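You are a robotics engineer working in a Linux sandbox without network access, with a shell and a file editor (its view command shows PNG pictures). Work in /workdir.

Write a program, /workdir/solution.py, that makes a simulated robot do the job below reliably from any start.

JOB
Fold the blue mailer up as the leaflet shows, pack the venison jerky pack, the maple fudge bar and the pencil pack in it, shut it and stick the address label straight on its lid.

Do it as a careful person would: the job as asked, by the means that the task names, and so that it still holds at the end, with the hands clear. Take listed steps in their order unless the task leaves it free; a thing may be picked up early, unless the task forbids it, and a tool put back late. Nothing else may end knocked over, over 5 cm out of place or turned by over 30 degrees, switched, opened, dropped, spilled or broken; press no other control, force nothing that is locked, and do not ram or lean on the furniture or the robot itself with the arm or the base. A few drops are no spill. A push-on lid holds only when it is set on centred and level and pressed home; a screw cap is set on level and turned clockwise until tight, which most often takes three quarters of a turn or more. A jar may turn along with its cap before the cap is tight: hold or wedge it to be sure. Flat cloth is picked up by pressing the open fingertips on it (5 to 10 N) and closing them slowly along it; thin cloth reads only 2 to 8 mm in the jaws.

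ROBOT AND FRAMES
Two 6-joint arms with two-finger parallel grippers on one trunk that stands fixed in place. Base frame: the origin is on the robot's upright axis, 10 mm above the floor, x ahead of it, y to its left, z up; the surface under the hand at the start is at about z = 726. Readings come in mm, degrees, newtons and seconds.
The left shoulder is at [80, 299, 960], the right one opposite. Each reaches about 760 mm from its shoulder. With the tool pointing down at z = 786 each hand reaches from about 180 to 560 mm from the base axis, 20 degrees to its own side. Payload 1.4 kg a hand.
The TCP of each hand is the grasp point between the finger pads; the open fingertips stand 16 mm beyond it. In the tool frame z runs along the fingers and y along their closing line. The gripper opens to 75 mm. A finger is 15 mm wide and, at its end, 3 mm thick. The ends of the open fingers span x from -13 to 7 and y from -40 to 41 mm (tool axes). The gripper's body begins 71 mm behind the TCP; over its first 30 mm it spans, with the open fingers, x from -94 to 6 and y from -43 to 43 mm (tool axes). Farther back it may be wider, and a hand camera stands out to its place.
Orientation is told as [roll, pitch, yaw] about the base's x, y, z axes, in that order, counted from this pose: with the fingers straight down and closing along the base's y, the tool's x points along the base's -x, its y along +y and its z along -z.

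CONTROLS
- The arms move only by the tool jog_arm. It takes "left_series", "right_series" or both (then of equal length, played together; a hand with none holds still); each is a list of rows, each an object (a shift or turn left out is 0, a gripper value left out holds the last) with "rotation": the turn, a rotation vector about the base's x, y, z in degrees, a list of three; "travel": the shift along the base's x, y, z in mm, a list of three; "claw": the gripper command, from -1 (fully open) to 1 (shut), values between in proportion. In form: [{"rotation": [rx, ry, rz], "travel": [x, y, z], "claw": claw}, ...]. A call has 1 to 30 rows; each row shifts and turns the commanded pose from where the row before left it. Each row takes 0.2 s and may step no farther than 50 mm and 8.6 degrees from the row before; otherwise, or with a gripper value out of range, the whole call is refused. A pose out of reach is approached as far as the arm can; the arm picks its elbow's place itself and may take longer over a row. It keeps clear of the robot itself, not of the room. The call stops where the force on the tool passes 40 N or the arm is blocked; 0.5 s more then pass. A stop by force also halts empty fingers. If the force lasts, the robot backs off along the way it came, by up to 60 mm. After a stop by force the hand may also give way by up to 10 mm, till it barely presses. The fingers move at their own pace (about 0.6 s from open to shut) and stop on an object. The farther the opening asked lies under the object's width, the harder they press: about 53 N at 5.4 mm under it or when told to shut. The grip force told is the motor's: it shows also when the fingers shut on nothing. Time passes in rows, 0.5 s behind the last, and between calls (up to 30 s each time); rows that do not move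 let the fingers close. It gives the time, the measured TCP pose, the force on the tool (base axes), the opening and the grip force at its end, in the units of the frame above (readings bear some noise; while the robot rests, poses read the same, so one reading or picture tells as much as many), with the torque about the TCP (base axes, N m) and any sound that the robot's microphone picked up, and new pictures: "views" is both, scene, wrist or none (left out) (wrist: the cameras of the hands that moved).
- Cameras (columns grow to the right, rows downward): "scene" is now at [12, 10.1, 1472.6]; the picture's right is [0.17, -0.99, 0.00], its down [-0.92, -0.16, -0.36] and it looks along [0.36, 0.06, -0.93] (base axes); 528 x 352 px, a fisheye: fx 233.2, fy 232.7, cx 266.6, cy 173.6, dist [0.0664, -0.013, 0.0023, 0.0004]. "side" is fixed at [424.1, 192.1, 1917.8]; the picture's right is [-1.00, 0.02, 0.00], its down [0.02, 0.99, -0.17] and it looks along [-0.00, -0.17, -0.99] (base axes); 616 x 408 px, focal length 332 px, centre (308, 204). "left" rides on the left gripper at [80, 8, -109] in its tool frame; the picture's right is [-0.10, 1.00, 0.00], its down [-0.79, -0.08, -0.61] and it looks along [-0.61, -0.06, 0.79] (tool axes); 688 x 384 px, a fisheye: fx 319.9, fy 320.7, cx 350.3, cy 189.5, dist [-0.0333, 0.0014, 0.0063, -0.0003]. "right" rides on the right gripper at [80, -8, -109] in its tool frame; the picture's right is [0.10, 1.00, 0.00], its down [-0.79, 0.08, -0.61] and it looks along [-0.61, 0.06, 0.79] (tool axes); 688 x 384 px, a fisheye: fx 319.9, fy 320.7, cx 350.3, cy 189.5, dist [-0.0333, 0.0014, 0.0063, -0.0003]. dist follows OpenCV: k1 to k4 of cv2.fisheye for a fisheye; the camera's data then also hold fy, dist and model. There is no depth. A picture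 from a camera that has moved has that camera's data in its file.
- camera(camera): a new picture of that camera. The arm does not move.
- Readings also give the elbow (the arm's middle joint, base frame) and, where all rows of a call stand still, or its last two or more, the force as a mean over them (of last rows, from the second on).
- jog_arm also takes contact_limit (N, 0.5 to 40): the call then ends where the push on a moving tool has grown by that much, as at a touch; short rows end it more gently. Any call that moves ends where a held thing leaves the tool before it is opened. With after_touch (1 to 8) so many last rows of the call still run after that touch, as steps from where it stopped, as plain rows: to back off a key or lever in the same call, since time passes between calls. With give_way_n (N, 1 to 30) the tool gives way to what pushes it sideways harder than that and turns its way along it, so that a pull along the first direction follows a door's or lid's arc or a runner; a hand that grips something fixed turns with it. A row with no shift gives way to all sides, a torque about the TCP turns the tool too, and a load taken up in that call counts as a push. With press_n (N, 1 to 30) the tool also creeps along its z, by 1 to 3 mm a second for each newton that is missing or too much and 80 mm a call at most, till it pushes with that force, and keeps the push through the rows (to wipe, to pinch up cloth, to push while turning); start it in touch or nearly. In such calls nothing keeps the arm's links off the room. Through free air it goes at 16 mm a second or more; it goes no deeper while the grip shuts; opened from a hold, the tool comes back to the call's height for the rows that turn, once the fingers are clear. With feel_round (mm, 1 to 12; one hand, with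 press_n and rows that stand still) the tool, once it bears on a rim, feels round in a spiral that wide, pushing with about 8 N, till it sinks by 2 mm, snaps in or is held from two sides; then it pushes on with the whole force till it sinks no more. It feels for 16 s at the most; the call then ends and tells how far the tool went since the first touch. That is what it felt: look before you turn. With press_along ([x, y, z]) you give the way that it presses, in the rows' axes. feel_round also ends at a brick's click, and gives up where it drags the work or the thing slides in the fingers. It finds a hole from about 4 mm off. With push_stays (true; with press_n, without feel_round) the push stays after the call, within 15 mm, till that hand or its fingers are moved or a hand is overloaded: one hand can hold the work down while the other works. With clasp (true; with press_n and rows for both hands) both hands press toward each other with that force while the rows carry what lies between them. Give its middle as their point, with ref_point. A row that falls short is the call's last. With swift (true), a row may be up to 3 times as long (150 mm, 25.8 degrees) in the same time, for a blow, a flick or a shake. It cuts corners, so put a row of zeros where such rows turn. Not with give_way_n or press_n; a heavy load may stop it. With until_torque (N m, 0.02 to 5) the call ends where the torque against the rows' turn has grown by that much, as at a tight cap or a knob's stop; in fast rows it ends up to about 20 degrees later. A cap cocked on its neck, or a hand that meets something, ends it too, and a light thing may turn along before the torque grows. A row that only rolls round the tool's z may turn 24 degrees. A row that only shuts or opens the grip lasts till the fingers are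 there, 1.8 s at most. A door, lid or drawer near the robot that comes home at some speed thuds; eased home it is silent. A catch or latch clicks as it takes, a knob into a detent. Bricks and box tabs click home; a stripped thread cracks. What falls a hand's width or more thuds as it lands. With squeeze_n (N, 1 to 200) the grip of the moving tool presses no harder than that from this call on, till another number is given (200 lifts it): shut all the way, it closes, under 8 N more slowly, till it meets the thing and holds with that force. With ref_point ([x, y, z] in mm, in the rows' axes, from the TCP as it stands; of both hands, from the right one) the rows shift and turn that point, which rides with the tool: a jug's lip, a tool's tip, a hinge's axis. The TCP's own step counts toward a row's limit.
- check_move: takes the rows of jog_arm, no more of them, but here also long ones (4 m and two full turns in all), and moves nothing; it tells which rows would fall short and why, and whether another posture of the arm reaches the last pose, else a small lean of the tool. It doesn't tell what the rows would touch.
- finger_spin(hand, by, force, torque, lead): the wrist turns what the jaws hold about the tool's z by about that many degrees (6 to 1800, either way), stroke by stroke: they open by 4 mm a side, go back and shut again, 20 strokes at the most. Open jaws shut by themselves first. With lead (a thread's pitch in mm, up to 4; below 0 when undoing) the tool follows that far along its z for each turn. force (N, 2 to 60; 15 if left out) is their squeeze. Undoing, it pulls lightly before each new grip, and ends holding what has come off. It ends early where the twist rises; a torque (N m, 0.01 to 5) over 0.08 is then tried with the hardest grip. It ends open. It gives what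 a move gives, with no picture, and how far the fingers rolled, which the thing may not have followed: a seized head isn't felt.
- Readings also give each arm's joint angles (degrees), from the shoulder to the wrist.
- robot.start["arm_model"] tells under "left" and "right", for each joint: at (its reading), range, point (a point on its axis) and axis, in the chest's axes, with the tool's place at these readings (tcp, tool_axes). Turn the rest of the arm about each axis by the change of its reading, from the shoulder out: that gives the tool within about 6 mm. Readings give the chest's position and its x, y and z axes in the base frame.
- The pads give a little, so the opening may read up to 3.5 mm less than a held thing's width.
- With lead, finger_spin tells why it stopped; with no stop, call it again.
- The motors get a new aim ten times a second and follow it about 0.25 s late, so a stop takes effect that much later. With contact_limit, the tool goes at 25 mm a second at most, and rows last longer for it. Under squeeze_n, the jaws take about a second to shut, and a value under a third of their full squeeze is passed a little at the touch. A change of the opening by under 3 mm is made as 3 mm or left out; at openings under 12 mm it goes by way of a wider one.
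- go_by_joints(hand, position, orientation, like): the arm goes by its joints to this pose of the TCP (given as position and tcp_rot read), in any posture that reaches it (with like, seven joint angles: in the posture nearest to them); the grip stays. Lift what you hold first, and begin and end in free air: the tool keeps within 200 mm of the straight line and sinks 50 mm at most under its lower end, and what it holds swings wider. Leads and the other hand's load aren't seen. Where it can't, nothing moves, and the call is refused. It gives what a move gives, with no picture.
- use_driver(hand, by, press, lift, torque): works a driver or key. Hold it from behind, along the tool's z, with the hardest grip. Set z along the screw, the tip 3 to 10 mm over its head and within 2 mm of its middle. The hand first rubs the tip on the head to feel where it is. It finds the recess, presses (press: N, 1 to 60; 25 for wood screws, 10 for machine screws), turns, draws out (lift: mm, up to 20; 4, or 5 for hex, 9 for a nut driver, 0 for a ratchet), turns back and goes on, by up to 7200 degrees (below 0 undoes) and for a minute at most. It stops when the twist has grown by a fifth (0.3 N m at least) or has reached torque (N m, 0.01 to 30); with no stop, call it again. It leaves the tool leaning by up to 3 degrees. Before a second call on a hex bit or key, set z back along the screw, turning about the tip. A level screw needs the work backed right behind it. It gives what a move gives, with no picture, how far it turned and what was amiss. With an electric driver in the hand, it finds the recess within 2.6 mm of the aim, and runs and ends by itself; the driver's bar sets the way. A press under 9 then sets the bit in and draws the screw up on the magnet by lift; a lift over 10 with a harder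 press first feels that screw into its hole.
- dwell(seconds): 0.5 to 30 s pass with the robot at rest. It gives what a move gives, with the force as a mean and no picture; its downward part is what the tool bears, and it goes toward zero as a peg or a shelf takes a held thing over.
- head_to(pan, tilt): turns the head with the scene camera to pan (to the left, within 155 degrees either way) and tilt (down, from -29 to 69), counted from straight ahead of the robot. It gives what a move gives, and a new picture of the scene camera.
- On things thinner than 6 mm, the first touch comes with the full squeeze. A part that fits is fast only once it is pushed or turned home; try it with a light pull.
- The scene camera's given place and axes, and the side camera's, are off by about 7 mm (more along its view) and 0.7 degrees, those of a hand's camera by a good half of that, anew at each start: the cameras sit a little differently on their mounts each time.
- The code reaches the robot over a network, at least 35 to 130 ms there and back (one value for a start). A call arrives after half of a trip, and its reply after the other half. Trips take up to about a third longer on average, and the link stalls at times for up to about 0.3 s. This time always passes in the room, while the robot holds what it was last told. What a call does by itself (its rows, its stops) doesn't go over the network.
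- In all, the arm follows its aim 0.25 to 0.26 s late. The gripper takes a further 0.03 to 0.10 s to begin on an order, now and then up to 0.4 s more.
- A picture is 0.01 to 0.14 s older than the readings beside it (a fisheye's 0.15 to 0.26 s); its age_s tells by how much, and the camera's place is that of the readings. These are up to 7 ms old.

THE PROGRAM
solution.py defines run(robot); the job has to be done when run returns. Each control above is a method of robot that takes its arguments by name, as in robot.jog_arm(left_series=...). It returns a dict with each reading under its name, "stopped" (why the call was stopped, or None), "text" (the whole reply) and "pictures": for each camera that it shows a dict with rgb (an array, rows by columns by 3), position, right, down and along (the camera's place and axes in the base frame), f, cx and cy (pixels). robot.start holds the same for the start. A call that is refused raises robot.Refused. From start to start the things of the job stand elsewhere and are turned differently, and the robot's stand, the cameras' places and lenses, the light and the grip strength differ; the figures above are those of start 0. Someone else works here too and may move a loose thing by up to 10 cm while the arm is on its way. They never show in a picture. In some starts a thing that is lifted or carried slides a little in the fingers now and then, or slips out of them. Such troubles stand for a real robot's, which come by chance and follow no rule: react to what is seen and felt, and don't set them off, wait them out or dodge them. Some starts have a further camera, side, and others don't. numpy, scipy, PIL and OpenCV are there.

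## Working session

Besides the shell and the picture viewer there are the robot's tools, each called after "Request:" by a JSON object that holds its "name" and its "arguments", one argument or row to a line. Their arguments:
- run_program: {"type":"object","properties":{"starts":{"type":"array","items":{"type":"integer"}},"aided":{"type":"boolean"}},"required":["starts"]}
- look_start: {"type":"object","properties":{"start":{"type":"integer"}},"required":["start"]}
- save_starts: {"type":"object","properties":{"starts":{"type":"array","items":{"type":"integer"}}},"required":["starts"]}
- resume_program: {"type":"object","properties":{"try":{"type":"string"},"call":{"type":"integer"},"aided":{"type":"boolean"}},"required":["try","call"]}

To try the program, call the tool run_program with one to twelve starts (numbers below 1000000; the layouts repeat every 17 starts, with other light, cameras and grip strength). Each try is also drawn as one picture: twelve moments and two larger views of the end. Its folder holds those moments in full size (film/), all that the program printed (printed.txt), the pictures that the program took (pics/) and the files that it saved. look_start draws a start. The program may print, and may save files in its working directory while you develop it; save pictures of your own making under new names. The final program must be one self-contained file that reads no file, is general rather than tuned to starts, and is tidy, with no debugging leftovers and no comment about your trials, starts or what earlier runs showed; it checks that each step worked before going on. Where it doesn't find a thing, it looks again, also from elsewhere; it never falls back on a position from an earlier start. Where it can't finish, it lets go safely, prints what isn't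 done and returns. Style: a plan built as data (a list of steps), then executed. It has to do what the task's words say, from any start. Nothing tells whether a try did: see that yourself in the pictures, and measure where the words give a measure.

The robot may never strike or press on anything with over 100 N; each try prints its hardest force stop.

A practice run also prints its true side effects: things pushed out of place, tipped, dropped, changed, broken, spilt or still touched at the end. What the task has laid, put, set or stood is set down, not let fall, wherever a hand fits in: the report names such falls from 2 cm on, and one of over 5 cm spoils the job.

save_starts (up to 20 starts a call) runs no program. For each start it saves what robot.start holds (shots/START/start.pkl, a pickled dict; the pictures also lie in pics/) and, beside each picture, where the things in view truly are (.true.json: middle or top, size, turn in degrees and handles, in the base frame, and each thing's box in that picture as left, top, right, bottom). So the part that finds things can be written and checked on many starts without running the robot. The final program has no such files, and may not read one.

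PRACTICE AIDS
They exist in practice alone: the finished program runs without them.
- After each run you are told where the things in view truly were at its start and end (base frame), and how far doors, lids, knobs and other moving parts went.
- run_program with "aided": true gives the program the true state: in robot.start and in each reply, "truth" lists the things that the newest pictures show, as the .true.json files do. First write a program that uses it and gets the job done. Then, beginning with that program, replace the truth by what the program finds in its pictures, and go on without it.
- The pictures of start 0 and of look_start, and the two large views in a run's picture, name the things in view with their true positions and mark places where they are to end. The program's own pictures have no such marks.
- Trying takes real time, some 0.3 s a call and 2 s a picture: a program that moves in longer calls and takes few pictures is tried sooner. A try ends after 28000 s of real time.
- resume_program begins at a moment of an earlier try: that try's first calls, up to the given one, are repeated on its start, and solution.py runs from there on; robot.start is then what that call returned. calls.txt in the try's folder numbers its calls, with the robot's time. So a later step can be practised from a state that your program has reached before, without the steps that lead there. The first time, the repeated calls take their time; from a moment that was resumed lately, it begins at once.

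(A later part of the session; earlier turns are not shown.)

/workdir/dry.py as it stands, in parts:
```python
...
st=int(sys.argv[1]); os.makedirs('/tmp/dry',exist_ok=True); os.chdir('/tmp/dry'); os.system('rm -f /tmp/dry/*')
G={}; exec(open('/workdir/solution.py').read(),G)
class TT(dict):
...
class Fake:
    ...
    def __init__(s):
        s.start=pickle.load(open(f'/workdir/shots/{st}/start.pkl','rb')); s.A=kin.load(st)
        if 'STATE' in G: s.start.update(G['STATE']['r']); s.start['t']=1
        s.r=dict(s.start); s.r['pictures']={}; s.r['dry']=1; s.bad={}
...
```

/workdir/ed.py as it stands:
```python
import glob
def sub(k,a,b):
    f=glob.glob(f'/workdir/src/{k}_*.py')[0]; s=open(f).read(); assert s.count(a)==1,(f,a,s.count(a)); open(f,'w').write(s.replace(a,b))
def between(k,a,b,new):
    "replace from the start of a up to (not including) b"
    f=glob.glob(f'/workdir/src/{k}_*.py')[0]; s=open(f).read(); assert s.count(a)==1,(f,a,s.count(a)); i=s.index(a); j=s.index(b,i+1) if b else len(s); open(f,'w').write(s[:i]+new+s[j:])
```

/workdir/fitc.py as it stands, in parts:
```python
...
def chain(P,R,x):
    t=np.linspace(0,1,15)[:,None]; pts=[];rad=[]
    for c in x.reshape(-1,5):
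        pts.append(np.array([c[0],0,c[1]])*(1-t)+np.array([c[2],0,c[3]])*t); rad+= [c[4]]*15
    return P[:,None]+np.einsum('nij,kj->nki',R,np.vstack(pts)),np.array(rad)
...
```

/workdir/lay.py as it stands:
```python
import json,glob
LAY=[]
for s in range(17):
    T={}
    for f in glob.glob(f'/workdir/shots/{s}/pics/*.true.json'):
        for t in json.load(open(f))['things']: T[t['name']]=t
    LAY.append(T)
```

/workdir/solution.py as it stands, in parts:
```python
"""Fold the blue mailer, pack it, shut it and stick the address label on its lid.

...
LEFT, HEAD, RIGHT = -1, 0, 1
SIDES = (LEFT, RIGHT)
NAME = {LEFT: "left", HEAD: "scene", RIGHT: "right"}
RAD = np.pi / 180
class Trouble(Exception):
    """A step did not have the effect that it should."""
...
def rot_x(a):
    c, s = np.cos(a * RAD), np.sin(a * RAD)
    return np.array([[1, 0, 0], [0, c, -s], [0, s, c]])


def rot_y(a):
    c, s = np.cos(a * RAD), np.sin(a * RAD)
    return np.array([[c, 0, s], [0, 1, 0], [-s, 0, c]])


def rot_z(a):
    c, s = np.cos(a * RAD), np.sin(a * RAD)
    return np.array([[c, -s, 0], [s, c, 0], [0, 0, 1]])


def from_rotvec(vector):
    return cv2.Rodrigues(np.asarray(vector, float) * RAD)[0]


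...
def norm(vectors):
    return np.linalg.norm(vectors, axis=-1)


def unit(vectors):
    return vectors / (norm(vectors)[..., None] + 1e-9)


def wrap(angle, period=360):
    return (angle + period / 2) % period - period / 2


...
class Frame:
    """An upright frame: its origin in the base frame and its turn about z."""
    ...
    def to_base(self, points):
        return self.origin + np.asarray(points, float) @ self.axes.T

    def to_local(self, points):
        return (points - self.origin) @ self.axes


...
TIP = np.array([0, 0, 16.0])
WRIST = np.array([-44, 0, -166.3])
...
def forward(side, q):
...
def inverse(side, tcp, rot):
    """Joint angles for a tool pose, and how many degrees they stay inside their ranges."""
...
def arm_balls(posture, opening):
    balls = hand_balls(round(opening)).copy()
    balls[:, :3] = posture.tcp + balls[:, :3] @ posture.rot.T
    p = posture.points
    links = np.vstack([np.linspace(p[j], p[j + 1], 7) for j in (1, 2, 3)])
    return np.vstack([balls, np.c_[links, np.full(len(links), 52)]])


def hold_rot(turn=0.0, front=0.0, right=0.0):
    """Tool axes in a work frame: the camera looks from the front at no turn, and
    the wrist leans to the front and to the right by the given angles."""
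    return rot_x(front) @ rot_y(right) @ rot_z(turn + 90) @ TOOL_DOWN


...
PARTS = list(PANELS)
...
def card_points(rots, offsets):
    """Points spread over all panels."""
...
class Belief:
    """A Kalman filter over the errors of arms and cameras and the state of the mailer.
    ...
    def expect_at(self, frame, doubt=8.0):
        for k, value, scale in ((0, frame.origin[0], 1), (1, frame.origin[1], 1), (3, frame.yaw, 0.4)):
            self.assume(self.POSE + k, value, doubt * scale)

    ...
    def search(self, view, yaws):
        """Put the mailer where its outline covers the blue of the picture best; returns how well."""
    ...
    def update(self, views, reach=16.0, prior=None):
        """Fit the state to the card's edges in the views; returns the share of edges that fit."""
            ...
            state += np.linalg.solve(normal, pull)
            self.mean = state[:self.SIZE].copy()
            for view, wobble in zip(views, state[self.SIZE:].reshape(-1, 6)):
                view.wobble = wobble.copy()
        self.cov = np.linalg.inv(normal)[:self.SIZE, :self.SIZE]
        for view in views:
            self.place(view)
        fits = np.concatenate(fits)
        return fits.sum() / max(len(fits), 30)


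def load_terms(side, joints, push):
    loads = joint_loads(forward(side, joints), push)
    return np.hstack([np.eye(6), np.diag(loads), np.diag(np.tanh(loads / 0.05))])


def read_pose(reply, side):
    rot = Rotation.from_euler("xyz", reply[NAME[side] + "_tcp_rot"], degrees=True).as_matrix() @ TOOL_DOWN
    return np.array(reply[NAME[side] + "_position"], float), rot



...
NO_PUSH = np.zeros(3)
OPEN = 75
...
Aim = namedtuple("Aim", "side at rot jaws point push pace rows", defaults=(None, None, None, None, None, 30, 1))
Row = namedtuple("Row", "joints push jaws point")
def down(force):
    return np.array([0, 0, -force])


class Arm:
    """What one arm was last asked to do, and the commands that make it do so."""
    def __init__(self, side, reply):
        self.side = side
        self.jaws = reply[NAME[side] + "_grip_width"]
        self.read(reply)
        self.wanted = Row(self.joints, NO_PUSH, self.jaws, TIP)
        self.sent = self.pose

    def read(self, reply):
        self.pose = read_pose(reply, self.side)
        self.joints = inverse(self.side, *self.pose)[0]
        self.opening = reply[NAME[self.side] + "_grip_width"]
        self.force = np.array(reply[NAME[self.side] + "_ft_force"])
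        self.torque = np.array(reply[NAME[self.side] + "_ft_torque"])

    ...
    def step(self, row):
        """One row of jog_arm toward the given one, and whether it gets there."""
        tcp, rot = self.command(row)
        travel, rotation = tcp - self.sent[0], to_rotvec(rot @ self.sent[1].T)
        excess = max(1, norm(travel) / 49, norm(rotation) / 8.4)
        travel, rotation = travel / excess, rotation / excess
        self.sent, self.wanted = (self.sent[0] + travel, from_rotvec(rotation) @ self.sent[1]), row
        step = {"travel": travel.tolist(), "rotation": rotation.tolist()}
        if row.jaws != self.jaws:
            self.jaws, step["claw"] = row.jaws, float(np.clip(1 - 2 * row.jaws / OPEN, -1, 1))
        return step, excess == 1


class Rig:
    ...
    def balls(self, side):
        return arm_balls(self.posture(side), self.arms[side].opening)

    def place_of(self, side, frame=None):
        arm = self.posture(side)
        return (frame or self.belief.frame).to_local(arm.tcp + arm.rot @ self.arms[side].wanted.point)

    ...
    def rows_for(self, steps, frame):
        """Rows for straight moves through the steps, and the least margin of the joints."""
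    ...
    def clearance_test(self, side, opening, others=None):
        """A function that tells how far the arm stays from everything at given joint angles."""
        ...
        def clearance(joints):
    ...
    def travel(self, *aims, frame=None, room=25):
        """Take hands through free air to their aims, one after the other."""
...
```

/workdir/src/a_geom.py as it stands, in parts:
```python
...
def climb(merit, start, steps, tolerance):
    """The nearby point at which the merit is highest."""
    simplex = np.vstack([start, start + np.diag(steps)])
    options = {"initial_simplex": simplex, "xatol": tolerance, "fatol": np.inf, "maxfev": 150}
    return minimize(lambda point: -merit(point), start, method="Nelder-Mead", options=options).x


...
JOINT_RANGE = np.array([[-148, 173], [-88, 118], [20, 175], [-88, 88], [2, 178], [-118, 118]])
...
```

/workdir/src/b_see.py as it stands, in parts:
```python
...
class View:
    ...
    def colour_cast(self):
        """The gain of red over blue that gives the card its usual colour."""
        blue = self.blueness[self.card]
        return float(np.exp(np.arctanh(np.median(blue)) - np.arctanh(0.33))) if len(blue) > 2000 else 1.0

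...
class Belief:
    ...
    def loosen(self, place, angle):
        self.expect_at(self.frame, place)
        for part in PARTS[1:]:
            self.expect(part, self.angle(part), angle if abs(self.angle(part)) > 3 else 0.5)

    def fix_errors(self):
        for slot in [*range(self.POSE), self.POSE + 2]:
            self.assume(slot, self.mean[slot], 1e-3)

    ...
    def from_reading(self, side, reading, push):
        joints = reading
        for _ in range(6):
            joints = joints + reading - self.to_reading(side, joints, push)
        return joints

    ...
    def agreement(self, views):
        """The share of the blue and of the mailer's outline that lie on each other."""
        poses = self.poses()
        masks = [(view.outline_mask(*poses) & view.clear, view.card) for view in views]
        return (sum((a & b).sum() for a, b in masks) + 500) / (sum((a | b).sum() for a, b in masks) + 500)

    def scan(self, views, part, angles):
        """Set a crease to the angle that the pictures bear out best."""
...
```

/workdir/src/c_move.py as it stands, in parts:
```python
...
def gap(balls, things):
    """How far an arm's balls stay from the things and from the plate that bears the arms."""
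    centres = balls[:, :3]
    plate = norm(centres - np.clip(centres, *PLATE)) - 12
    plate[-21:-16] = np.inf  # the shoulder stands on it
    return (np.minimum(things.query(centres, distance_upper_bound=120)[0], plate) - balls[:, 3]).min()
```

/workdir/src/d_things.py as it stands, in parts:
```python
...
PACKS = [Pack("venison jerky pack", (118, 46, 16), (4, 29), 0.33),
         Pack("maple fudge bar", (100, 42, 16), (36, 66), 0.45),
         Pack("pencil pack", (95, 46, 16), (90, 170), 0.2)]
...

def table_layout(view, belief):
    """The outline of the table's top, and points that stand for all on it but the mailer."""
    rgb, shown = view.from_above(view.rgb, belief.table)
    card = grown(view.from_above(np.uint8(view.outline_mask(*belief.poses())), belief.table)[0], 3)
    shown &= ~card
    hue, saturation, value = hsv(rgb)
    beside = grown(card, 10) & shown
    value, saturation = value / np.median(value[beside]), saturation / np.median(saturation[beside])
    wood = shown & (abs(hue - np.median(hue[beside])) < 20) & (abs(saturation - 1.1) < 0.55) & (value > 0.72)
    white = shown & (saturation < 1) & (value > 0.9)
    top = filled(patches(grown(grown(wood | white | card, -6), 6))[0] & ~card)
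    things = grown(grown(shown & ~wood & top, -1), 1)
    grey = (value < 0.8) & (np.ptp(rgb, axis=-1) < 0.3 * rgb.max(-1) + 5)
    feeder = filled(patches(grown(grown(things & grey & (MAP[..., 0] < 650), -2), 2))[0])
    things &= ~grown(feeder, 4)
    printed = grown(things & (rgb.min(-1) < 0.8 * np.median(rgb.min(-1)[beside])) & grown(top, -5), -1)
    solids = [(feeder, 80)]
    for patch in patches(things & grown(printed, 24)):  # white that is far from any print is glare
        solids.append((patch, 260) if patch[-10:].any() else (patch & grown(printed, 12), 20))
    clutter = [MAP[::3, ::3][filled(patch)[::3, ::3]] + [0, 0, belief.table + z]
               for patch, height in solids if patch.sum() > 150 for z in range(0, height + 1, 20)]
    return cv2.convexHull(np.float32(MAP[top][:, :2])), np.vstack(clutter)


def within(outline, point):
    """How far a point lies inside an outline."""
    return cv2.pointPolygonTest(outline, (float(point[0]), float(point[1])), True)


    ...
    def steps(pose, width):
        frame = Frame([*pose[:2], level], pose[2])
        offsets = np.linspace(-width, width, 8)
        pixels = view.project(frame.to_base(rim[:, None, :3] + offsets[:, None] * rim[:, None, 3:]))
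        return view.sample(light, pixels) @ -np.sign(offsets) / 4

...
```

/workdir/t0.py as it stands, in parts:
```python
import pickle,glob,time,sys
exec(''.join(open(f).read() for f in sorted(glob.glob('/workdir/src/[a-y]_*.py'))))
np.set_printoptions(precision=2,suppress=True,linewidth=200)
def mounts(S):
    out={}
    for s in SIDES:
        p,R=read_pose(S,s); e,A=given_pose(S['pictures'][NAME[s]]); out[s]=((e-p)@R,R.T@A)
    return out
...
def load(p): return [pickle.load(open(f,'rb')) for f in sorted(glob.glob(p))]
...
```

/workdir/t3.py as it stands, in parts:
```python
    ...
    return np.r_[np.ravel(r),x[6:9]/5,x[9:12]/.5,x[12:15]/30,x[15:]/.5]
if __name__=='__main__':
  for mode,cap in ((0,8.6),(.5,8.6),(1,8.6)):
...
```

```bash
cd /workdir && cat > src/e_job.py <<'E'


# ---------------------------------------------------------------- carrying out a plan

# A step makes its acts from what is known by then.  It is done when the creases named in
# `folds` are seen within their ranges and its `test`, if any, holds.
Step = namedtuple("Step", "name acts folds test", defaults=({}, None))
Act = namedtuple("Act", "verb arguments options")
ATTEMPTS = 4
ROOM = Frame([0, 0, 0], -90)


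def act(verb, *arguments, **options):
    return Act(verb, arguments, options)


def tool_poses(acts, frame=None, count=14):
    """Some of the poses (side, place, axes, opening) that the acts ask for in that frame."""
    last, poses = {}, []
    for verb, arguments, options in acts:
        if verb in ("move", "travel") and options.get("frame") is frame:
            for aim in itertools.chain(*[[step] if isinstance(step, Aim) else step for step in arguments]):
                before = last.get(aim.side, Aim(aim.side, jaws=0, point=TIP))
                now = last[aim.side] = Aim(*[old if new is None else new for old, new in zip(before, aim)])
                if now.at is not None and now.rot is not None and (aim.at is not None or aim.rot is not None):
                    poses.append((now.side, now.at - now.rot @ now.point, now.rot, now.jaws))
    if len(poses) <= count:
        return poses
    marks = np.array([[1000 * side, *(tcp + rot @ WRIST), *(tcp + 150 * rot[:, 0])] for side, tcp, rot, _ in poses])
    chosen = [0]
    while len(chosen) < count:
        chosen.append(cdist(marks, marks[chosen]).min(1).argmax())
    return [poses[number] for number in chosen]


def between(start, end, share):
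    return Frame(start.origin + share * (end.origin - start.origin), start.yaw + share * wrap(end.yaw - start.yaw))


def apart(a, b):
    """By about how many mm a thing of the mailer's size differs between two frames."""
    return norm(a.origin - b.origin) + 2 * abs(wrap(a.yaw - b.yaw))


class Job(Rig):
    def __init__(self, robot):
        super().__init__(robot)
        self.table = None
        self.places = {}
        self.facts = set()

    # ---- looking

    def overview(self):
        self.travel(*[Aim(side, [side * 530, 240, 940], hold_rot(-side * 50), 0, TIP) for side in SIDES], frame=ROOM)
        return self.picture(HEAD)

    def find_blank(self):
        for pan in (0, 25, -25):
            self.call("head_to", pan=pan, tilt=66)
            view = self.overview()
            self.casts[HEAD] *= view.colour_cast()
            if self.belief.search(view, np.arange(-180, 180, 12)) > 0.4 and self.belief.update([view], 24) > 0.6:
                self.table, self.clutter = table_layout(view, self.belief)
                return
        raise Trouble("no flat blue mailer is to be seen")

    def viewpoints(self, side, frame, count=12):
        """Varied poses in which the hand's camera sees the blank, in an order that makes a short way."""
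        clearance, (eye, axes) = self.clearance_test(side, 0), self.belief.mounts[side]
        found = []
        for u, v, z, turn, front, out in self.random.uniform([-40, -120, 75, -60, -20, -15],
                                                             [240, 130, 200, 100, 45, 40], (3000, 6)):
            aim = Aim(side, [side * u, v, z], hold_rot(side * turn, front, side * out), 0, TIP)
            rot = frame.axes @ aim.rot
            tcp = frame.to_base(aim.at) - rot @ TIP
            joints, margin = inverse(side, tcp, rot)
            facing = rot @ axes[:, 2] @ unit(self.belief.frame.to_base([0, 60, 0]) - tcp - rot @ eye)
            if len(found) < count and margin > 24 and facing > 0.85 and clearance(joints) > 45:
                found.append((aim, joints))
        tour = [found.pop(np.argmax([aim.at[2] for aim, _ in found]))]
        while found:
            tour.append(found.pop(np.argmin([abs(joints - tour[-1][1]).max() for _, joints in found])))
        return [aim for aim, _ in tour]

    def calibrate(self):
        """Learn the errors of the arms from how their cameras see the flat blank."""
        belief = self.belief = Belief(self.belief.mounts)
        self.find_blank()
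        for side in SIDES:
            frame, fits = self.stage(), []
            for aim in self.viewpoints(side, frame):
                self.travel(aim, frame=frame, room=35)
                view = self.picture(side)
                self.casts[side] *= view.colour_cast() ** (1 / (1 + len(fits)))
                fits.append(belief.try_update([view], 50 if sum(fits) < 3 else 20, 0.7))
            if np.mean(fits) < 0.7:
                raise Trouble("the pictures of the blank do not agree with each other")
            view = self.overview()
            if belief.agreement([view]) < 0.88:
                raise Trouble("the blank has been moved")
        belief.fix_errors()
        self.table, self.clutter = table_layout(view, belief)
        self.facts.add("calibrated")

    def stage(self):
        """A frame near the mailer round which both hands can move freely."""
        return Frame(np.clip(self.belief.frame.origin, [350, -100, 0], [430, 100, np.inf]), -90)

    def peek(self, *sides):
        """Check and sharpen the mailer's place with the cameras of the hands that are about to touch it."""
        self.belief.loosen(4, 4)
        if not self.belief.try_update([self.picture(side) for side in sides], 20, 0.55):
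            raise Trouble("the mailer is not where it was")

    def inspect(self, parts=(), earlier=None):
        """Look at the mailer with all three cameras.  The creases of `parts` may be anywhere."""
        self.travel(*[Aim(side, [side * 165, -30, 190], hold_rot(side * 75, 0, side * 20), 0, TIP) for side in SIDES],
                    frame=self.stage())
        belief, views = self.belief, [self.picture(side) for side in NAME]
        expected, tried = belief.mean.copy(), []
        for guess, widely in ((expected, False), (expected, True), (expected if earlier is None else earlier, True)):
            belief.mean = guess.copy()
            if widely:
                belief.search(views[1], np.arange(-60, 61, 10))
                belief.update(views, 30)
                for part in [*parts] * min(2, len(parts)):
                    belief.scan(views, part, np.arange(-48, 141, 4))
            belief.loosen(8, 8)
            fit = belief.update(views, 24)
            tried.append((min(fit + 0.1, belief.agreement(views)), belief.mean, belief.cov))
            if tried[-1][0] > 0.92:
                break
        quality, belief.mean, belief.cov = max(tried, key=lambda entry: entry[0])
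        self.views = views
        if quality < 0.7:
            raise Trouble("the mailer does not look as it should")

    # ---- keeping the mailer where the hands can work on it

    def slack(self, poses, frame, things):
        """How many mm the tightest of the poses has to spare, in reach and from the things."""
        spare = [np.inf]
        for side, tcp, rot, opening in poses:
            joints, margin = inverse(side, frame.to_base(tcp), frame.axes @ rot)
            spare += [margin, gap(arm_balls(forward(side, joints), opening), things)]
        return min(spare)

    def roomiest(self, choices, frame=None, enough=15):
        """The first list of acts that has enough to spare, or else the one with the most."""
        things = cKDTree(self.clutter)
        spare = [min(enough, self.slack(tool_poses(acts, frame), frame or self.belief.frame, things)) for acts in choices]
        return choices[np.argmax(spare)], max(spare)

    def make_room(self, coming):
        """Drag the mailer if the first of the coming lists of acts does not fit where it lies."""
        things = cKDTree(self.clutter)
        poses = [tool_poses(acts, count=24 if acts is coming[0] else 8) for acts in coming]
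        card = self.belief.frame.to_local(card_points(*self.belief.poses()))

        def lying(frame):
            beside = things.query(frame.to_base(card), distance_upper_bound=60)[0].min()
            return min(beside, within(self.table, frame.origin) - 75)

        def merit(pose):
            frame = Frame([*pose[:2], start.origin[2]], pose[2])
            spare = [lying(frame)] + [self.slack(some, frame, things) for some in poses]
            weights = np.r_[1, 1, np.full(len(poses) - 1, 0.15)]
            sweep = min(10, *[lying(between(start, frame, share)) for share in (0.3, 0.5, 0.7)])
            return weights @ (np.minimum(spare, 26) + np.minimum(spare, 12)) + sweep - 0.02 * apart(start, frame)

        for _ in range(5):
            start = self.belief.frame
            if min(self.slack(poses[0], start, things), lying(start)) > 7:
                return
            guesses = [*start.origin[:2], start.yaw], [*self.stage().origin[:2], -90]
            x, y, yaw = max((climb(merit, np.array(guess), [30, 30, 10], 2) for guess in guesses), key=merit)
            goal = Frame([x, y, start.origin[2]], yaw)
            if apart(start, goal) < 8:
                return
            self.drag(goal)
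            self.inspect()

    def drag(self, goal):
        """Slide the mailer with two fingertips pressed on it."""
        start = self.belief.frame
        if all(("latched", side) in self.facts for side in SIDES):
            spots = [(95, -5, 77)]
        else:
            spots = [(55, 0, 3)] if self.belief.angle("back") > 20 else [(70, 25, 3), (65, 95, 3), (70, 165, 3)]
        card = start.to_local(card_points(*self.belief.poses()))
        ends = [(frame, cKDTree(np.vstack([self.clutter, frame.to_base(card[card[:, 2] > spots[0][2] + 8])])))
                for frame in (start, goal)]

        def spare(aim):
            pose = aim.side, aim.at - aim.rot @ TIP, aim.rot, 0
            return min(14, *[self.slack([pose], frame, things) for frame, things in ends])

        pairs = [[max((Aim(side, np.multiply(spot, [side, 1, 1]), hold_rot(side * turn, front, side * out), 0, TIP)
                       for front in (15, 30, 0, -15) for turn in (0, 40, 80) for out in (15, 25)), key=spare)
                  for side in SIDES] for spot in spots]
        pair = max(pairs, key=lambda aims: min(map(spare, aims)))

        def both(share, rise=0, **more):
            frame = between(start, goal, share)
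            return [Aim(aim.side, start.to_local(frame.to_base(aim.at + [0, 0, rise])),
                        rot_z(frame.yaw - start.yaw) @ aim.rot, **more) for aim in pair]

        pulls = [unit(end.at - aim.at) * DRAG_PULL + down(DRAG_PRESS) for aim, end in zip(pair, both(1))]
        self.travel(*both(0, 90 if spots[0][2] < 10 else 40, jaws=0, point=TIP))
        self.peek(*SIDES)
        self.move(both(0, 7), both(0, pace=4), both(0, push=down(DRAG_PRESS)), frame=start)
        self.belief.expect_at(goal)
        self.move(*[[aim._replace(push=pull) for aim, pull in zip(both(share, pace=8), pulls)]
                    for share in np.linspace(0, 1, 5)], both(1, rows=2), frame=start)
        self.move(both(1, push=NO_PUSH), both(1, 90 if spots[0][2] < 10 else 40), frame=start)

    # ---- the other acts

    def expect(self, angles):
        for part, angle in angles.items():
            self.belief.expect(part, angle, 8)

    def holds(self, side, least, most, what):
        if not least <= self.arms[side].opening <= most:
            raise Trouble(f"the {NAME[side]} hand does not hold {what}")

    def withdraw(self):
        """Let go, and draw hands that are close to something back along their fingers."""
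        for side, arm in self.arms.items():
            posture = self.posture(side)
            if self.clearance_test(side, arm.opening)(inverse(side, *posture[:2])[0]) > 12:
                continue
            jaws = min(OPEN, arm.opening + 12) if arm.opening > 1 else 0
            self.move(Aim(side, push=NO_PUSH), Aim(side, jaws=jaws, rows=3), squeeze_n=200)
            here, back = self.place_of(side, ROOM), ROOM.axes.T @ -posture.rot[:, 2]
            for shift in (55 * back + [0, 0, 40], [0, 0, 80], [0, -30, 70], [0, 0, 30]):
                if self.rows_for([Aim(side, here + shift)], ROOM)[1] > 0:
                    self.move(Aim(side, here + shift, pace=15), frame=ROOM)
                    break

    # ---- steps

    def is_done(self, step):
        folded = all(low <= self.belief.angle(part) <= high for part, (low, high) in step.folds.items())
        return folded and (step.test is None or step.test(self))

    def attempt(self, step, later):
        earlier = self.belief.mean.copy()
        try:
            if "calibrated" in self.facts:
                self.make_room([coming.acts(self) for coming in [step, *later]])
            for verb, arguments, options in step.acts(self):
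                getattr(self, verb)(*arguments, **options)
        except Trouble as trouble:
            print(f"{step.name}: {trouble}")
            self.withdraw()
        if "calibrated" in self.facts:
            self.inspect(step.folds, earlier)

    def perform(self, plan):
        """Carry the steps out in their order; returns those that are not done."""
        for number, step in enumerate(plan):
            for _ in range(ATTEMPTS):
                try:
                    if self.is_done(step):
                        break
                    self.attempt(step, plan[number + 1:number + 9])
                except Trouble as trouble:
                    print(f"{step.name}: {trouble}")
            else:
                if not self.is_done(step):
                    return plan[number:]
        return []


DRAG_PRESS, DRAG_PULL = 12, 5
E
cat > src/f_plan.py <<'E'


# ---------------------------------------------------------------- the acts of each step

go, fly, peek, expect, holds = (partial(act, verb) for verb in ("move", "travel", "peek", "expect", "holds"))
UP = np.array([0, 0, 1.0])


def pause(side, seconds):
    return Aim(side, rows=round(5 * seconds))


def swing(hinge, flat, up=UP):
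    """Places on a flap that turns about its hinge from `flat` toward `up`, or `behind` it."""
    def place(angle, radius, behind=0.0):
        c, s = np.cos(angle * RAD), np.sin(angle * RAD)
        return hinge + np.multiply(flat, radius * c + behind * s) + np.multiply(up, radius * s - behind * c)

    return place


def sweep(start, end, pitch):
    return np.linspace(start, end, int(np.ceil(abs(end - start) / pitch)) + 1)


def press(side, place, force):
    return go(Aim(side, place + 7 * UP), Aim(side, place, pace=4), Aim(side, push=down(force)))


def over(side, place, rise=80):
    """A shut hand above the place where it is to hold the mailer down."""
    return Aim(side, place + rise * UP, hold_rot(0, 0, side * 10), 0, TIP)


def lift_off(side, place, rise=80):
    return go(Aim(side, push=NO_PUSH), Aim(side, place + rise * UP))


def pinch_up(side, part, place, outward, rot, finger):
    """Press one fingertip down by a crease, catch the flap's edge with the other, and rock it up."""
    width = 2 * abs(finger[1])
    return [fly(Aim(side, place + 45 * UP, rot(2.8), width, finger)), peek(side),
            press(side, place, 22),
            go(Aim(side, place - 2 * np.array(outward), jaws=width - 18), pause(side, 0.8), squeeze_n=9),
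            go(Aim(side, rot=rot(-35)), pause(side, 4)), expect({part: 20}),
            go(Aim(side, jaws=OPEN, rows=3), Aim(side, rot=rot(-10), push=NO_PUSH),
               Aim(side, place + 4 * np.array(outward) + 50 * UP), squeeze_n=200)]


def start_front(job):
    return pinch_up(RIGHT, "front", [55, -61, 2.5], [0, -1, 0], lambda lean: hold_rot(90, lean), [0, -37.5, 16])


def fold_front(job):
    """Push the wall far over, so that it springs back to upright."""
    wall, hold, now = swing([55, -59, 1.5], [0, -1, 0]), [-35, 25, 3], job.belief.angle("front")

    def pushing(angle):
        rot = rot_y(25) @ hold_rot(90, np.interp(angle, [20, 90], [8, 0]))
        return Aim(RIGHT, wall(angle, 65 + (angle - 20) / 14, 1) - 13 * UP, rot, OPEN, [0, 37.5, 16])

    first = np.clip(now - 15, 20, 80)
    entry = pushing(first).at + [-16, 0, -5]
    return [fly(pushing(first)._replace(at=entry + 55 * UP), over(LEFT, hold)), peek(LEFT, RIGHT),
            press(LEFT, hold, 30),
            go(Aim(RIGHT, entry, pace=12), Aim(RIGHT, entry + [0, 14, 0], pace=6), *map(pushing, sweep(first, 90, 10))),
            go(*[Aim(RIGHT, wall(a, 59, 1.5), push=wall(a, 0, -7) - wall(a, 0)) for a in sweep(100, 163, 10)],
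               pause(RIGHT, 5)),
            expect({"front": 92, ("front ear", LEFT): -20, ("front ear", RIGHT): -20}),
            go(*[Aim(RIGHT, wall(a, 59, 1.5), push=NO_PUSH) for a in sweep(150, 85, 20)], Aim(RIGHT, [55, -75, 110])),
            lift_off(LEFT, hold)]


def fold_front_ear(side, job):
    part, hold = ("front ear", side), [-side * 60, 25, 3]
    tilt = rot_x(90 - job.belief.angle("front"))
    ear, now = swing([side * 95, -59, 1.5] + tilt @ (43.5 * UP), [side, 0, 0], [0, 1, 0]), job.belief.angle(part)

    def holding(angle, rise=0, **more):
        return Aim(side, ear(angle, 35) + rise * UP, hold_rot(side * (max(angle, 12) - 90)), **more)

    first = max(now, 12)
    return [fly(holding(now, 65, jaws=OPEN if now < 30 else 30, point=TIP), over(-side, hold)), peek(LEFT, RIGHT),
            press(-side, hold, 30), go(holding(now, pace=20)),
            go(holding(first, jaws=0, rows=5), pause(side, 0.8), squeeze_n=12), holds(side, 0.7, 9, "the ear"),
            go(*map(holding, sweep(first, 144, 6)), pause(side, 5)), expect({part: 87}),
            go(*map(holding, sweep(138, 90, 6)), Aim(side, jaws=20, rows=2), holding(90, 65), squeeze_n=200),
            lift_off(-side, hold)]


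def start_back_ear(side, job):
    return pinch_up(side, ("back ear", side), [side * 86, 85, 2.5], [side, 0, 0],
                    lambda lean: rot_y(side * lean) @ hold_rot(0, 8), [6, side * 35, 16])


def fold_back_ear(side, job):
    part, hold = ("back ear", side), [-side * 50, 80, 3]
    ear, first = swing([side * 95, 85, 1.5], [side, 0, 0]), np.clip(job.belief.angle(part) - 15, 20, 80)

    def pushing(angle):
        return Aim(side, ear(angle, 50 + (angle - 20) / 18, 1) - 11 * UP, hold_rot(0, 0, side * 10), 60, [0, -side * 30, 16])

    entry = pushing(first).at + [side * 14, 0, -2.7]
    return [fly(pushing(first)._replace(at=entry + 45 * UP), over(-side, hold)), peek(LEFT, RIGHT),
            press(-side, hold, 20),
            go(Aim(side, entry, pace=12), Aim(side, entry - [side * 13, 0, 0], pace=6), *map(pushing, sweep(first, 90, 10))),
            go(*[Aim(side, ear(a, 43)) for a in sweep(100, 150, 10)], pause(side, 5)), expect({part: 88}),
            go(*[Aim(side, ear(a, 43, 1.5)) for a in sweep(140, 80, 20)], Aim(side, [side * 110, 85, 100])),
            lift_off(-side, hold)]


def calibrate(job):
    return [act("calibrate")]


def known(fact):
    return lambda job: fact in job.facts


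PLAN = [
    Step("find the blank and learn the arms' errors", calibrate, test=known("calibrated")),
    Step("lift the front wall's edge", start_front, {"front": (10, 120)}),
    Step("fold the front wall up", fold_front, {"front": (82, 105), **{("front ear", side): (-60, 120) for side in SIDES}}),
    *[Step(f"fold the {NAME[side]} front ear in", partial(fold_front_ear, side), {("front ear", side): (70, 110)})
      for side in (RIGHT, LEFT)],
    *[step for side in (RIGHT, LEFT) for step in (
        Step(f"lift the {NAME[side]} back ear's edge", partial(start_back_ear, side), {("back ear", side): (10, 120)}),
        Step(f"fold the {NAME[side]} back ear in", partial(fold_back_ear, side), {("back ear", side): (70, 110)}))],
]


def run(robot):
    job = Job(robot)
    undone = job.perform(PLAN)
    for step in undone:
        print("Not done:", step.name)
E
sed -i 's/entry = pushing(first).at + \[-16, 0, -5\]/entry = pushing(first).at + [0, -16, -4]/' src/f_plan.py
cat > src/z_dev.py <<'E'


# ================================================================ development wrapper
import pickle, base64, zlib, time, traceback
np.set_printoptions(precision=1, suppress=True, linewidth=220)
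TN = {'front': 'front wall', 'back': 'back wall', 'lid': 'lid', 'tuck': 'tuck flap', 'front ear': 'front ear', 'back ear': 'back ear', 'wing': 'lid wing', 'outer': 'outer wall', 'ridge': 'wall top', 'inner': 'inner wall'}
def tname(p): return 'blue mailer ' + (TN[p] if isinstance(p, str) else NAME[p[1]] + ' ' + TN[p[0]])
def short(n): return ''.join(w[0] for w in n.split()[2:])
def log(*a):
    with open('log.txt', 'a') as f: _print(*a, file=f)
_print = print
def print(*a): log('!!', *a); _print(*a)
class Halt(BaseException): pass
_Job = Job
class Job(_Job):
    n = 0; t = 0; T = {}; cur = None
    def call(self, control, **k):
        r = super().call(control, **k); self.n += 1; self.t = r.get('t', self.t); out = []
        for t in r.get('truth') or []:
            old = self.T.get(t['name'], {})
            if 'now' in t:
                if abs(t['now'] - old.get('now', 0)) > 1.5: out.append('%s=%.0f' % (short(t['name']), t['now']))
            elif 'tilt' in t and old and any(t[k] != old[k] for k in ('centre', 'yaw', 'tilt')): out.insert(0, '%s%s y%.0f t%s' % (t['name'][:4], [int(x) for x in t['centre']], t['yaw'], t['tilt']))
            self.T[t['name']] = t
        if r.get('stopped') or 'out of reach' in r['text']: out.append(str([l[:160] for l in r['text'].split('\n') if 'stopped' in l or 'reach' in l][:2]))
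        if r.get('heard'): out.append('heard ' + str(r['heard']))
        if out: log('     ', self.n, ' '.join(out))
        return r
    def move(self, *steps, frame=None, **k):
        F = frame or self.belief.frame
        try: return super().move(*steps, frame=frame, **k)
        finally:
            for s in sorted({a.side for st in steps for a in ([st] if isinstance(st, Aim) else st)}):
                a = self.arms[s]; w = forward(s, self.belief.from_reading(s, a.wanted.reading, a.wanted.push)); p = self.place_of(s, F)
                log('  ', self.n, 't%.0f' % self.t, NAME[s][0], p, 'err', p - F.to_local(w.tcp + w.rot @ a.wanted.point), 'F', a.force @ F.axes, 'g', a.opening)
            if self.cur in DEV.get('film', ()):
                for s in DEV.get('cams', SIDES): self.picture(s)
    def picture(self, side):
        v = super().picture(side)
        if 'fake' not in self.robot.start:
            pickle.dump(dict(side=side, picture=v.picture, reading=v.reading, push=v.push, cast=self.casts[side], balls=np.vstack([self.balls(LEFT), self.balls(RIGHT)]), mean=self.belief.mean.copy(), mounts=self.belief.mounts, T=dict(self.T), step=self.cur), open('p%03d_%s.pkl' % (self.n, NAME[side][0]), 'wb'))
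        return v
    def report(self, tag):
        B = self.belief; t = self.T.get('blue mailer'); f = np.r_[B.frame.origin, B.frame.yaw]
        log('  ', self.n, tag, f, 'err', f - [*t['centre'], t['yaw']] + [0, 0, 1] if t else '', ' '.join('%s %.0f/%.0f' % (short(tname(p)), B.angle(p), self.T.get(tname(p), {}).get('now', np.nan)) for p in PARTS[1:] if abs(B.angle(p) - self.T.get(tname(p), {}).get('now', 0)) > 3), 'fit %.2f' % FIT[0])
    def peek(self, *a):
        try: super().peek(*a)
        finally: self.report('peek')
    def inspect(self, *a):
        try: super().inspect(*a)
        finally: self.report('inspect %.2f' % self.belief.agreement(getattr(self, 'views', [])))
    def drag(self, goal):
        log('   drag to', goal.origin, round(goal.yaw)); super().drag(goal)
    def attempt(self, step, later):
        self.cur = PLAN.index(step)
        S = {k: v for k, v in vars(self).items() if k not in ('robot', 'views', 'arms', 'belief', 'places')}
        S['clutter'] = np.int16(self.clutter)
        pickle.dump((S, vars(self.belief), {s: {**vars(a), 'wanted': tuple(a.wanted)} for s, a in self.arms.items()}, {k: (f.origin, f.yaw) for k, f in self.places.items()}), open('state_%02d_%03d.pkl' % (self.cur, self.n), 'wb'))
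        log('== %d %s  call %d t%.0f' % (self.cur, step.name, self.n, self.t))
        if self.cur >= DEV.get('stop', 99): raise Halt
        TRIES[self.cur] = TRIES.get(self.cur, 0) + 1
        if TRIES[self.cur] > DEV.get('tries', 9): raise Halt
        super().attempt(step, later)
FIT = [0]; TRIES = {}
_update = Belief.update
def _upd(self, *a):
    FIT[0] = _update(self, *a); return FIT[0]
Belief.update = _upd
def restore(job, state):
    S, B, A, P = state; vars(job).update(S); vars(job.belief).update(B); job.clutter = np.float64(job.clutter)
    for s in SIDES: vars(job.arms[s]).update(A[s]); job.arms[s].wanted = Row(*A[s]['wanted'])
    job.places = {k: Frame(*f) for k, f in P.items()}
_run = run
def run(robot):
    try:
        if 'state' not in DEV: return _run(robot)
        job = Job.__new__(Job); job.robot = robot; job.belief = Belief(None); job.arms = {s: Arm.__new__(Arm) for s in SIDES}; job.views = []
        restore(job, pickle.loads(zlib.decompress(base64.b64decode(DEV['state']))))
        for step in job.perform(PLAN[DEV.get('at', job.cur):]): print('Not done:', step.name)
    except Halt: log('halt')
    except Exception: log(traceback.format_exc()); raise
E
python3 - <<'E'
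from ed import *
sub('b','''def read_pose(reply''','''XXdef read_pose(reply''')
sub('b','''        return fits.sum() / max(len(fits), 30)


XX''','''        return fits.sum() / max(len(fits), 30)

    def try_update(self, views, reach, least):
        """Update, but only if at least that share of the edges then fits."""
        before = self.mean.copy(), self.cov
        fitted = self.update(views, reach) >= least
        if not fitted:
            self.mean, self.cov = before
        return fitted


''')
E
cat > mk.py <<'E'
"""mk.py [final] [from=RUN_startN:STEP] [stop=N] [tries=N] [film=3,4] [cams=-1,1]"""
import sys,glob,base64,zlib,py_compile
F=sorted(glob.glob('/workdir/src/[a-y]_*.py')); s=''.join(open(f).read() for f in F); D={}
for a in sys.argv[1:]:
    k,_,v=a.partition('=')
    if k=='from':
        r,st=v.split(':'); st,_,i=st.partition('.'); f=sorted(glob.glob(f'/workdir/runs/{r.replace("_","_start")}/state_{int(st):02d}_*.pkl'))[int(i or 0)]
        D['state']=base64.b64encode(zlib.compress(open(f,'rb').read())).decode(); print('resume',f.split('/')[-2],'call',int(f[:-4].split('_')[-1]))
    elif k!='final': D[k]=eval(v+',') if k in('film','cams') else eval(v)
if 'final' not in sys.argv: s+='\nDEV = %r\n'%D+open('/workdir/src/z_dev.py').read()
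open('/workdir/solution.py','w').write(s); py_compile.compile('/workdir/solution.py',doraise=True)
E
cat > fake.py <<'E'
"""kinematic dry run of the dev build: fake.py starts..."""
import pickle,numpy as np,os,sys,time,glob,cv2
from scipy.spatial.transform import Rotation as Rot
from lay import LAY
EDGE={2:290,8:280,9:265,4:265,10:265,15:265,13:250,7:230}; LEAF={12:620,5:680,6:670,16:680,0:720,1:710}
class Fake:
    class Refused(Exception): pass
    def __init__(s,st):
        s.start=pickle.load(open(f'/workdir/shots/{st}/start.pkl','rb')); s.start['fake']=1; s.r=dict(s.start,text='',stopped=None); s.n=0; s.pics=0
    def jog_arm(s,**k):
        for h in ('left','right'):
            p=np.array(s.r[h+'_position']); R=Rot.from_euler('xyz',s.r[h+'_tcp_rot'],degrees=True)
            for row in k.get(h+'_series',[]):
                assert np.linalg.norm(row['travel'])<=50 and np.linalg.norm(row['rotation'])<=8.6
                p=p+row['travel']; R=Rot.from_rotvec(row['rotation'],degrees=True)*R
                if 'claw' in row: s.r[h+'_grip_width']=round(37.5*(1-row['claw']),1)
            s.r[h+'_position']=p; s.r[h+'_tcp_rot']=R.as_euler('xyz',degrees=True)
        s.r['t']+=.6+.2*max(len(k.get(h+'_series',[])) for h in ('left','right')); s.n+=1
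        return dict(s.r)
    def camera(s,**k): s.pics+=1; return dict(s.r)
    head_to=dwell=camera
def patch(G,st):
    L=LAY[st]; J,B,Frame,lat=G['Job'],G['Belief'],G['Frame'],G['lattice']; z=L['blue mailer']['centre'][2]-1
    fr=lambda n,h=0:Frame([*L[n]['centre'][:2],z+h],L[n]['yaw'])
    def cal(s):
        s.overview(); s.belief.mean[84:88]=[*fr('blue mailer').origin,L['blue mailer']['yaw']]; s.facts.add('calibrated'); e=EDGE.get(st,212); x=LEAF.get(st,780)
        s.table=np.float32([[e,-700],[900,-700],[900,700],[e,700]])
        s.clutter=np.vstack([fr('maple fudge bar').to_base(lat([-82,-132,0],[82,132,20],14)),fr('address label').to_base(lat([-58,-18,0],[75,110,80],16)),lat([x,-230,z],[x+60,200,z+260],20)])
        G['table_layout']=lambda *a:(s.table,s.clutter)
    J.calibrate=cal; B.update=lambda *a:1; B.agreement=lambda *a:1; J.holds=lambda *a:None
    class V:
        def __init__(s,side,*a): s.side=side
        def mask_robot(s,*a): pass
    G['View']=V; B.place=lambda *a:None
    if os.path.exists('/workdir/fake2.py'): exec(open('/workdir/fake2.py').read(),dict(locals(),np=np))
if __name__=='__main__':
    for st in sys.argv[1:]:
        os.system(f'rm -rf /tmp/dry/{st}'); os.makedirs(f'/tmp/dry/{st}'); os.chdir(f'/tmp/dry/{st}'); G={}; exec(compile(open('/workdir/solution.py').read(),'/workdir/solution.py','exec'),G); patch(G,int(st))
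        t=time.time(); f=Fake(int(st)); G['run'](f); o=''
        for l in open('log.txt'):
            if l[:2]=='==': k=l.split()[1]
            if 'drag to' in l: w=l.replace('[',' ').replace(']',' ').split(); o+=' %s:(%.0f,%.0f,%s)'%(k,float(w[2]),float(w[3]),w[5])
        print(st,'calls',f.n,'pics',f.pics,'sim %.0f cpu %.0f'%(f.r['t'],time.time()-t),o)
E
python3 mk.py && (python3 fake.py 0 1 2 3 4 5 6 7 & python3 fake.py 8 9 10 11 12 13 14 15 16; wait)
```

```text
0 calls 91 pics 51 sim 279 cpu 5  1:(372,0,-90) 5:(333,-5,-90)
1 calls 112 pics 66 sim 337 cpu 17  1:(373,-11,-91) 2:(383,-12,-89) 3:(317,-29,-83) 4:(311,-14,-102) 5:(313,-31,-84)
2 calls 119 pics 71 sim 352 cpu 11  1:(379,-68,-78) 4:(368,-20,-95) 5:(388,-83,-72) 7:(378,-51,-77) 7:(370,-3,-92) 7:(373,7,-87)
3 calls 91 pics 51 sim 280 cpu 4  2:(382,11,-90) 5:(335,1,-90)
4 calls 98 pics 56 sim 299 cpu 5  1:(369,-0,-90) 5:(354,-14,-90) 7:(366,31,-89)
5 calls 105 pics 61 sim 319 cpu 11  1:(358,-4,-90) 2:(375,-12,-90) 3:(325,2,-86) 4:(326,0,-93)
6 calls 120 pics 71 sim 358 cpu 18  1:(375,-18,-91) 2:(382,-13,-90) 3:(374,-28,-90) 4:(316,-22,-106) 5:(313,-60,-81) 7:(300,-40,-84)
7 calls 105 pics 61 sim 322 cpu 9  2:(378,-62,-85) 4:(329,-68,-101) 7:(313,-6,-87) 8:(332,-68,-83)
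8 calls 126 pics 76 sim 372 cpu 14  2:(378,-82,-77) 4:(358,-9,-96) 5:(363,-29,-94) 5:(381,-82,-73) 7:(357,-12,-77) 7:(373,62,-105) 8:(366,63,-104)
9 calls 91 pics 51 sim 278 cpu 4  1:(373,-25,-90) 7:(366,32,-89)
10 calls 91 pics 51 sim 278 cpu 5  1:(373,-31,-89) 7:(352,-9,-80)
11 calls 91 pics 51 sim 279 cpu 3  1:(375,-19,-90) 7:(349,10,-90)
12 calls 112 pics 66 sim 339 cpu 22  1:(373,-34,-93) 2:(383,-35,-91) 3:(342,-30,-92) 4:(316,-22,-110) 7:(293,-28,-108)
13 calls 105 pics 61 sim 316 cpu 9  2:(372,-85,-76) 4:(331,-13,-99) 5:(350,-29,-79) 7:(338,-20,-85)
14 calls 98 pics 56 sim 301 cpu 7  1:(375,-60,-86) 4:(313,-51,-102) 7:(313,-14,-85)
15 calls 91 pics 51 sim 279 cpu 4  1:(374,-18,-91) 7:(366,29,-94)
16 calls 105 pics 61 sim 318 cpu 15  1:(375,-8,-91) 1:(375,-18,-90) 3:(327,-1,-87) 4:(327,-2,-94)
```

```bash
cd /workdir && cat > sl.py <<'E'
"""sl.py steps...: slack of each step over places (r = reach, 1-6 joint, p = plate; upper case left hand)"""
from t0 import *
import fake
J=Job(fake.Fake(11)); far=cKDTree(np.zeros((1,3)))
def state(k):
    S,B,A,P=pickle.load(open(sorted(glob.glob('/tmp/dry/11/state_%02d_*'%k))[0],'rb')); vars(J).update(S); vars(J.belief).update(B); J.places={k:Frame(*f) for k,f in P.items()}
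def worst(poses,F):
    W=[]
    for s,tcp,rot,op in poses:
        q,m=inverse(s,F.to_base(tcp),F.axes@rot); d=np.minimum(q-JOINT_RANGE[:,0],JOINT_RANGE[:,1]-q)
        W+=[(m,NAME[s][0].upper()+(str(d.argmin()+1) if 2*d.min()<=m and d.argmin()!=2 else 'r')),(gap(arm_balls(forward(s,q),op),far),NAME[s][0].upper()+'p')]
    return min(W)
XS=range(330,500,20)
if __name__=='__main__':
  print('          '+''.join('%7d'%x for x in XS))
  for k in map(int,sys.argv[1:]):
    state(k)
    for y in (0,-70):
        o=''
        for x in XS:
            F=Frame([x,y,728],-90); J.belief.expect_at(F); o+='%5.0f%s'%worst(tool_poses(PLAN[k].acts(J),count=40),F)
        print('%2d y%4d  '%(k,y)+o)
E
python3 sl.py 1 2 3 4 5 6 7 8
```

```text
              330    350    370    390    410    430    450    470    490
 1 y   0    -16Rp    4Rp   24Rp   18R4    8R4   -5R4  -26R4  -38R4  -38R4
 1 y -70    -16Rp    4Rp   24Rp   32R4   23R4   14R4    4R4   -9R4  -34R4
 2 y   0    -26Rp   -6Rp   14Rp   34Rp   50Lr   33Lr   15Lr  -12Lr  -20Lr
 2 y -70    -26Rp   -6Rp   14Rp   31Lr   15Lr  -12Lr  -18Lr  -35Lr  -52Lr
 3 y   0     17R6   21R6   25R6   29R6   32R6   35R6   25Lr    7Lr  -12Lr
 3 y -70     22Rp   42Rp   53R6   45Lr   28Lr   11Lr  -12Lr  -22Lr  -40Lr
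 4 y   0     17L6   21L6   25L6   29L6   32L6   35L6   25Rr    7Rr  -12Rr
 4 y -70     -7L6   -2L6    3L6    7L6   11L6   15L6   18L6    4Lr  -12Lr
 5 y   0     30R4   19Rr    4Rr  -12Rr  -28Rr  -44Rr  -60Rr  -76Rr  -93Rr
 5 y -70     62R4   56R4   46Rr   29Rr   12Rr  -12Rr  -22Rr  -40Rr  -57Rr
 6 y   0     65R4   56Rr   39Rr   21Rr    3Rr  -15Rr  -33Rr  -52Rr  -70Rr
 6 y -70     43Lr   27Lr   11Lr  -12Lr  -23Lr  -40Lr  -57Lr  -75Lr  -92Lr
 7 y   0     30L4   19Lr    4Lr  -12Lr  -28Lr  -44Lr  -60Lr  -76Lr  -93Lr
 7 y -70    -19L4  -30Lr  -44Lr  -58Lr  -73Lr  -88Lr -103Lr -118Lr -134Lr
 8 y   0     65L4   56Lr   39Lr   21Lr    3Lr  -15Lr  -33Lr  -52Lr  -70Lr
 8 y -70     35Lr   19Lr    3Lr  -14Lr  -31Lr  -48Lr  -65Lr  -82Lr -100Lr
```

```bash
cd /workdir && grep -h -A1 " pinch " runs/03*/log.txt | cut -c1-150 | head -30; python3 - <<'E'
from ed import *
sub('f','hold_rot(0, 0, side * 10), 0, TIP)','hold_rot(0, 20, side * 14), 0, TIP)')
sub('f','hold_rot(0, 8), [6','hold_rot(0, 24), [6')
sub('f','''hold_rot(0, 0, side * 10), 60, [0, -side * 30, 16])''','''rot, 60, [6, -side * 30, 16])''')
sub('f','''- 15, 20, 80)

    def pushing(angle):
        return Aim(side''','''- 15, 20, 80)
    rot = rot_y(side * 10) @ hold_rot(0, 20)

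    def pushing(angle):
        return Aim(side''')
E
python3 sl.py 2 3 4 5 6 7 8
```

```text
33 t120 pinch r at [86.8 83.7  2. ] err [ 2.8 -1.3 -0.5] F [ 2.9 -3.2 17.4] g 53.4
     blue m[362.0, -4.0, 727.0] y-89.0 t0 rbe=39
--
47 t160 pinch l at [-90.2  84.6   2.6] err [-6.2 -0.4  0.1] F [ 2.2  4.5 17.8] g 52.8
     lbe=42
--
33 t121 pinch r at [86.4 84.5  1.6] err [ 2.4 -0.5 -0.9] F [ 1.1 -2.2 16.6] g 52.5
     blue m[362.0, -5.0, 727.0] y-88.0 t0 rbe=14
--
44 t158 pinch l at [-87.1  85.4   2.1] err [-3.1  0.4 -0.4] F [ 3.1  3.3 18.4] g 50.1
     blue m[361.0, -6.0, 727.0] y-89.0 t0 lbe=16
              330    350    370    390    410    430    450    470    490
 2 y   0    -26Rp   -6Rp   14Rp   34Rp   54Rp   74Rp   75Rr   57Rr   38Rr
 2 y -70    -26Rp   -6Rp   14Rp   34Rp   54Rp   72Rr   63Lr   47Lr   31Lr
 3 y   0     17R6   21R6   25R6   29R6   32R6   35R6   37R6   37R4   21Rr
 3 y -70     22Rp   42Rp   53R6   55R6   57R6   58R6   55R4   48R4   40R4
 4 y   0     17L6   21L6   25L6   29L6   32L6   35L6   37L6   37L4   21Lr
 4 y -70     -7L6   -2L6    3L6    7L6   11L6   15L6   18L6    4Lr  -12Lr
 5 y   0     82R4   77Rr   64Rr   50Rr   35Rr   20Rr    5Rr  -12Rr  -26Rr
 5 y -70     87Rp   93R5   94R5   94R5   81Rr   64Rr   48Rr   31Rr   14Rr
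 6 y   0     85Lp  105Lp  111Rr   94Rr   77Rr   60Rr   43Rr   25Rr    7Rr
 6 y -70     85Lp  105Lp   92Lr   76Lr   60Lr   43Lr   27Lr   10Lr  -12Lr
 7 y   0     82L4   77Lr   64Lr   50Lr   35Lr   20Lr    5Lr  -12Lr  -26Lr
 7 y -70     34Lr   22Lr   10Lr  -12Lr  -16Lr  -29Lr  -43Lr  -57Lr  -72Lr
 8 y   0     85Rp  105Rp  111Lr   94Lr   77Lr   60Lr   43Lr   25Lr    7Lr
 8 y -70     85Rp   85Lr   70Lr   55Lr   39Lr   23Lr    7Lr  -12Lr  -27Lr
```

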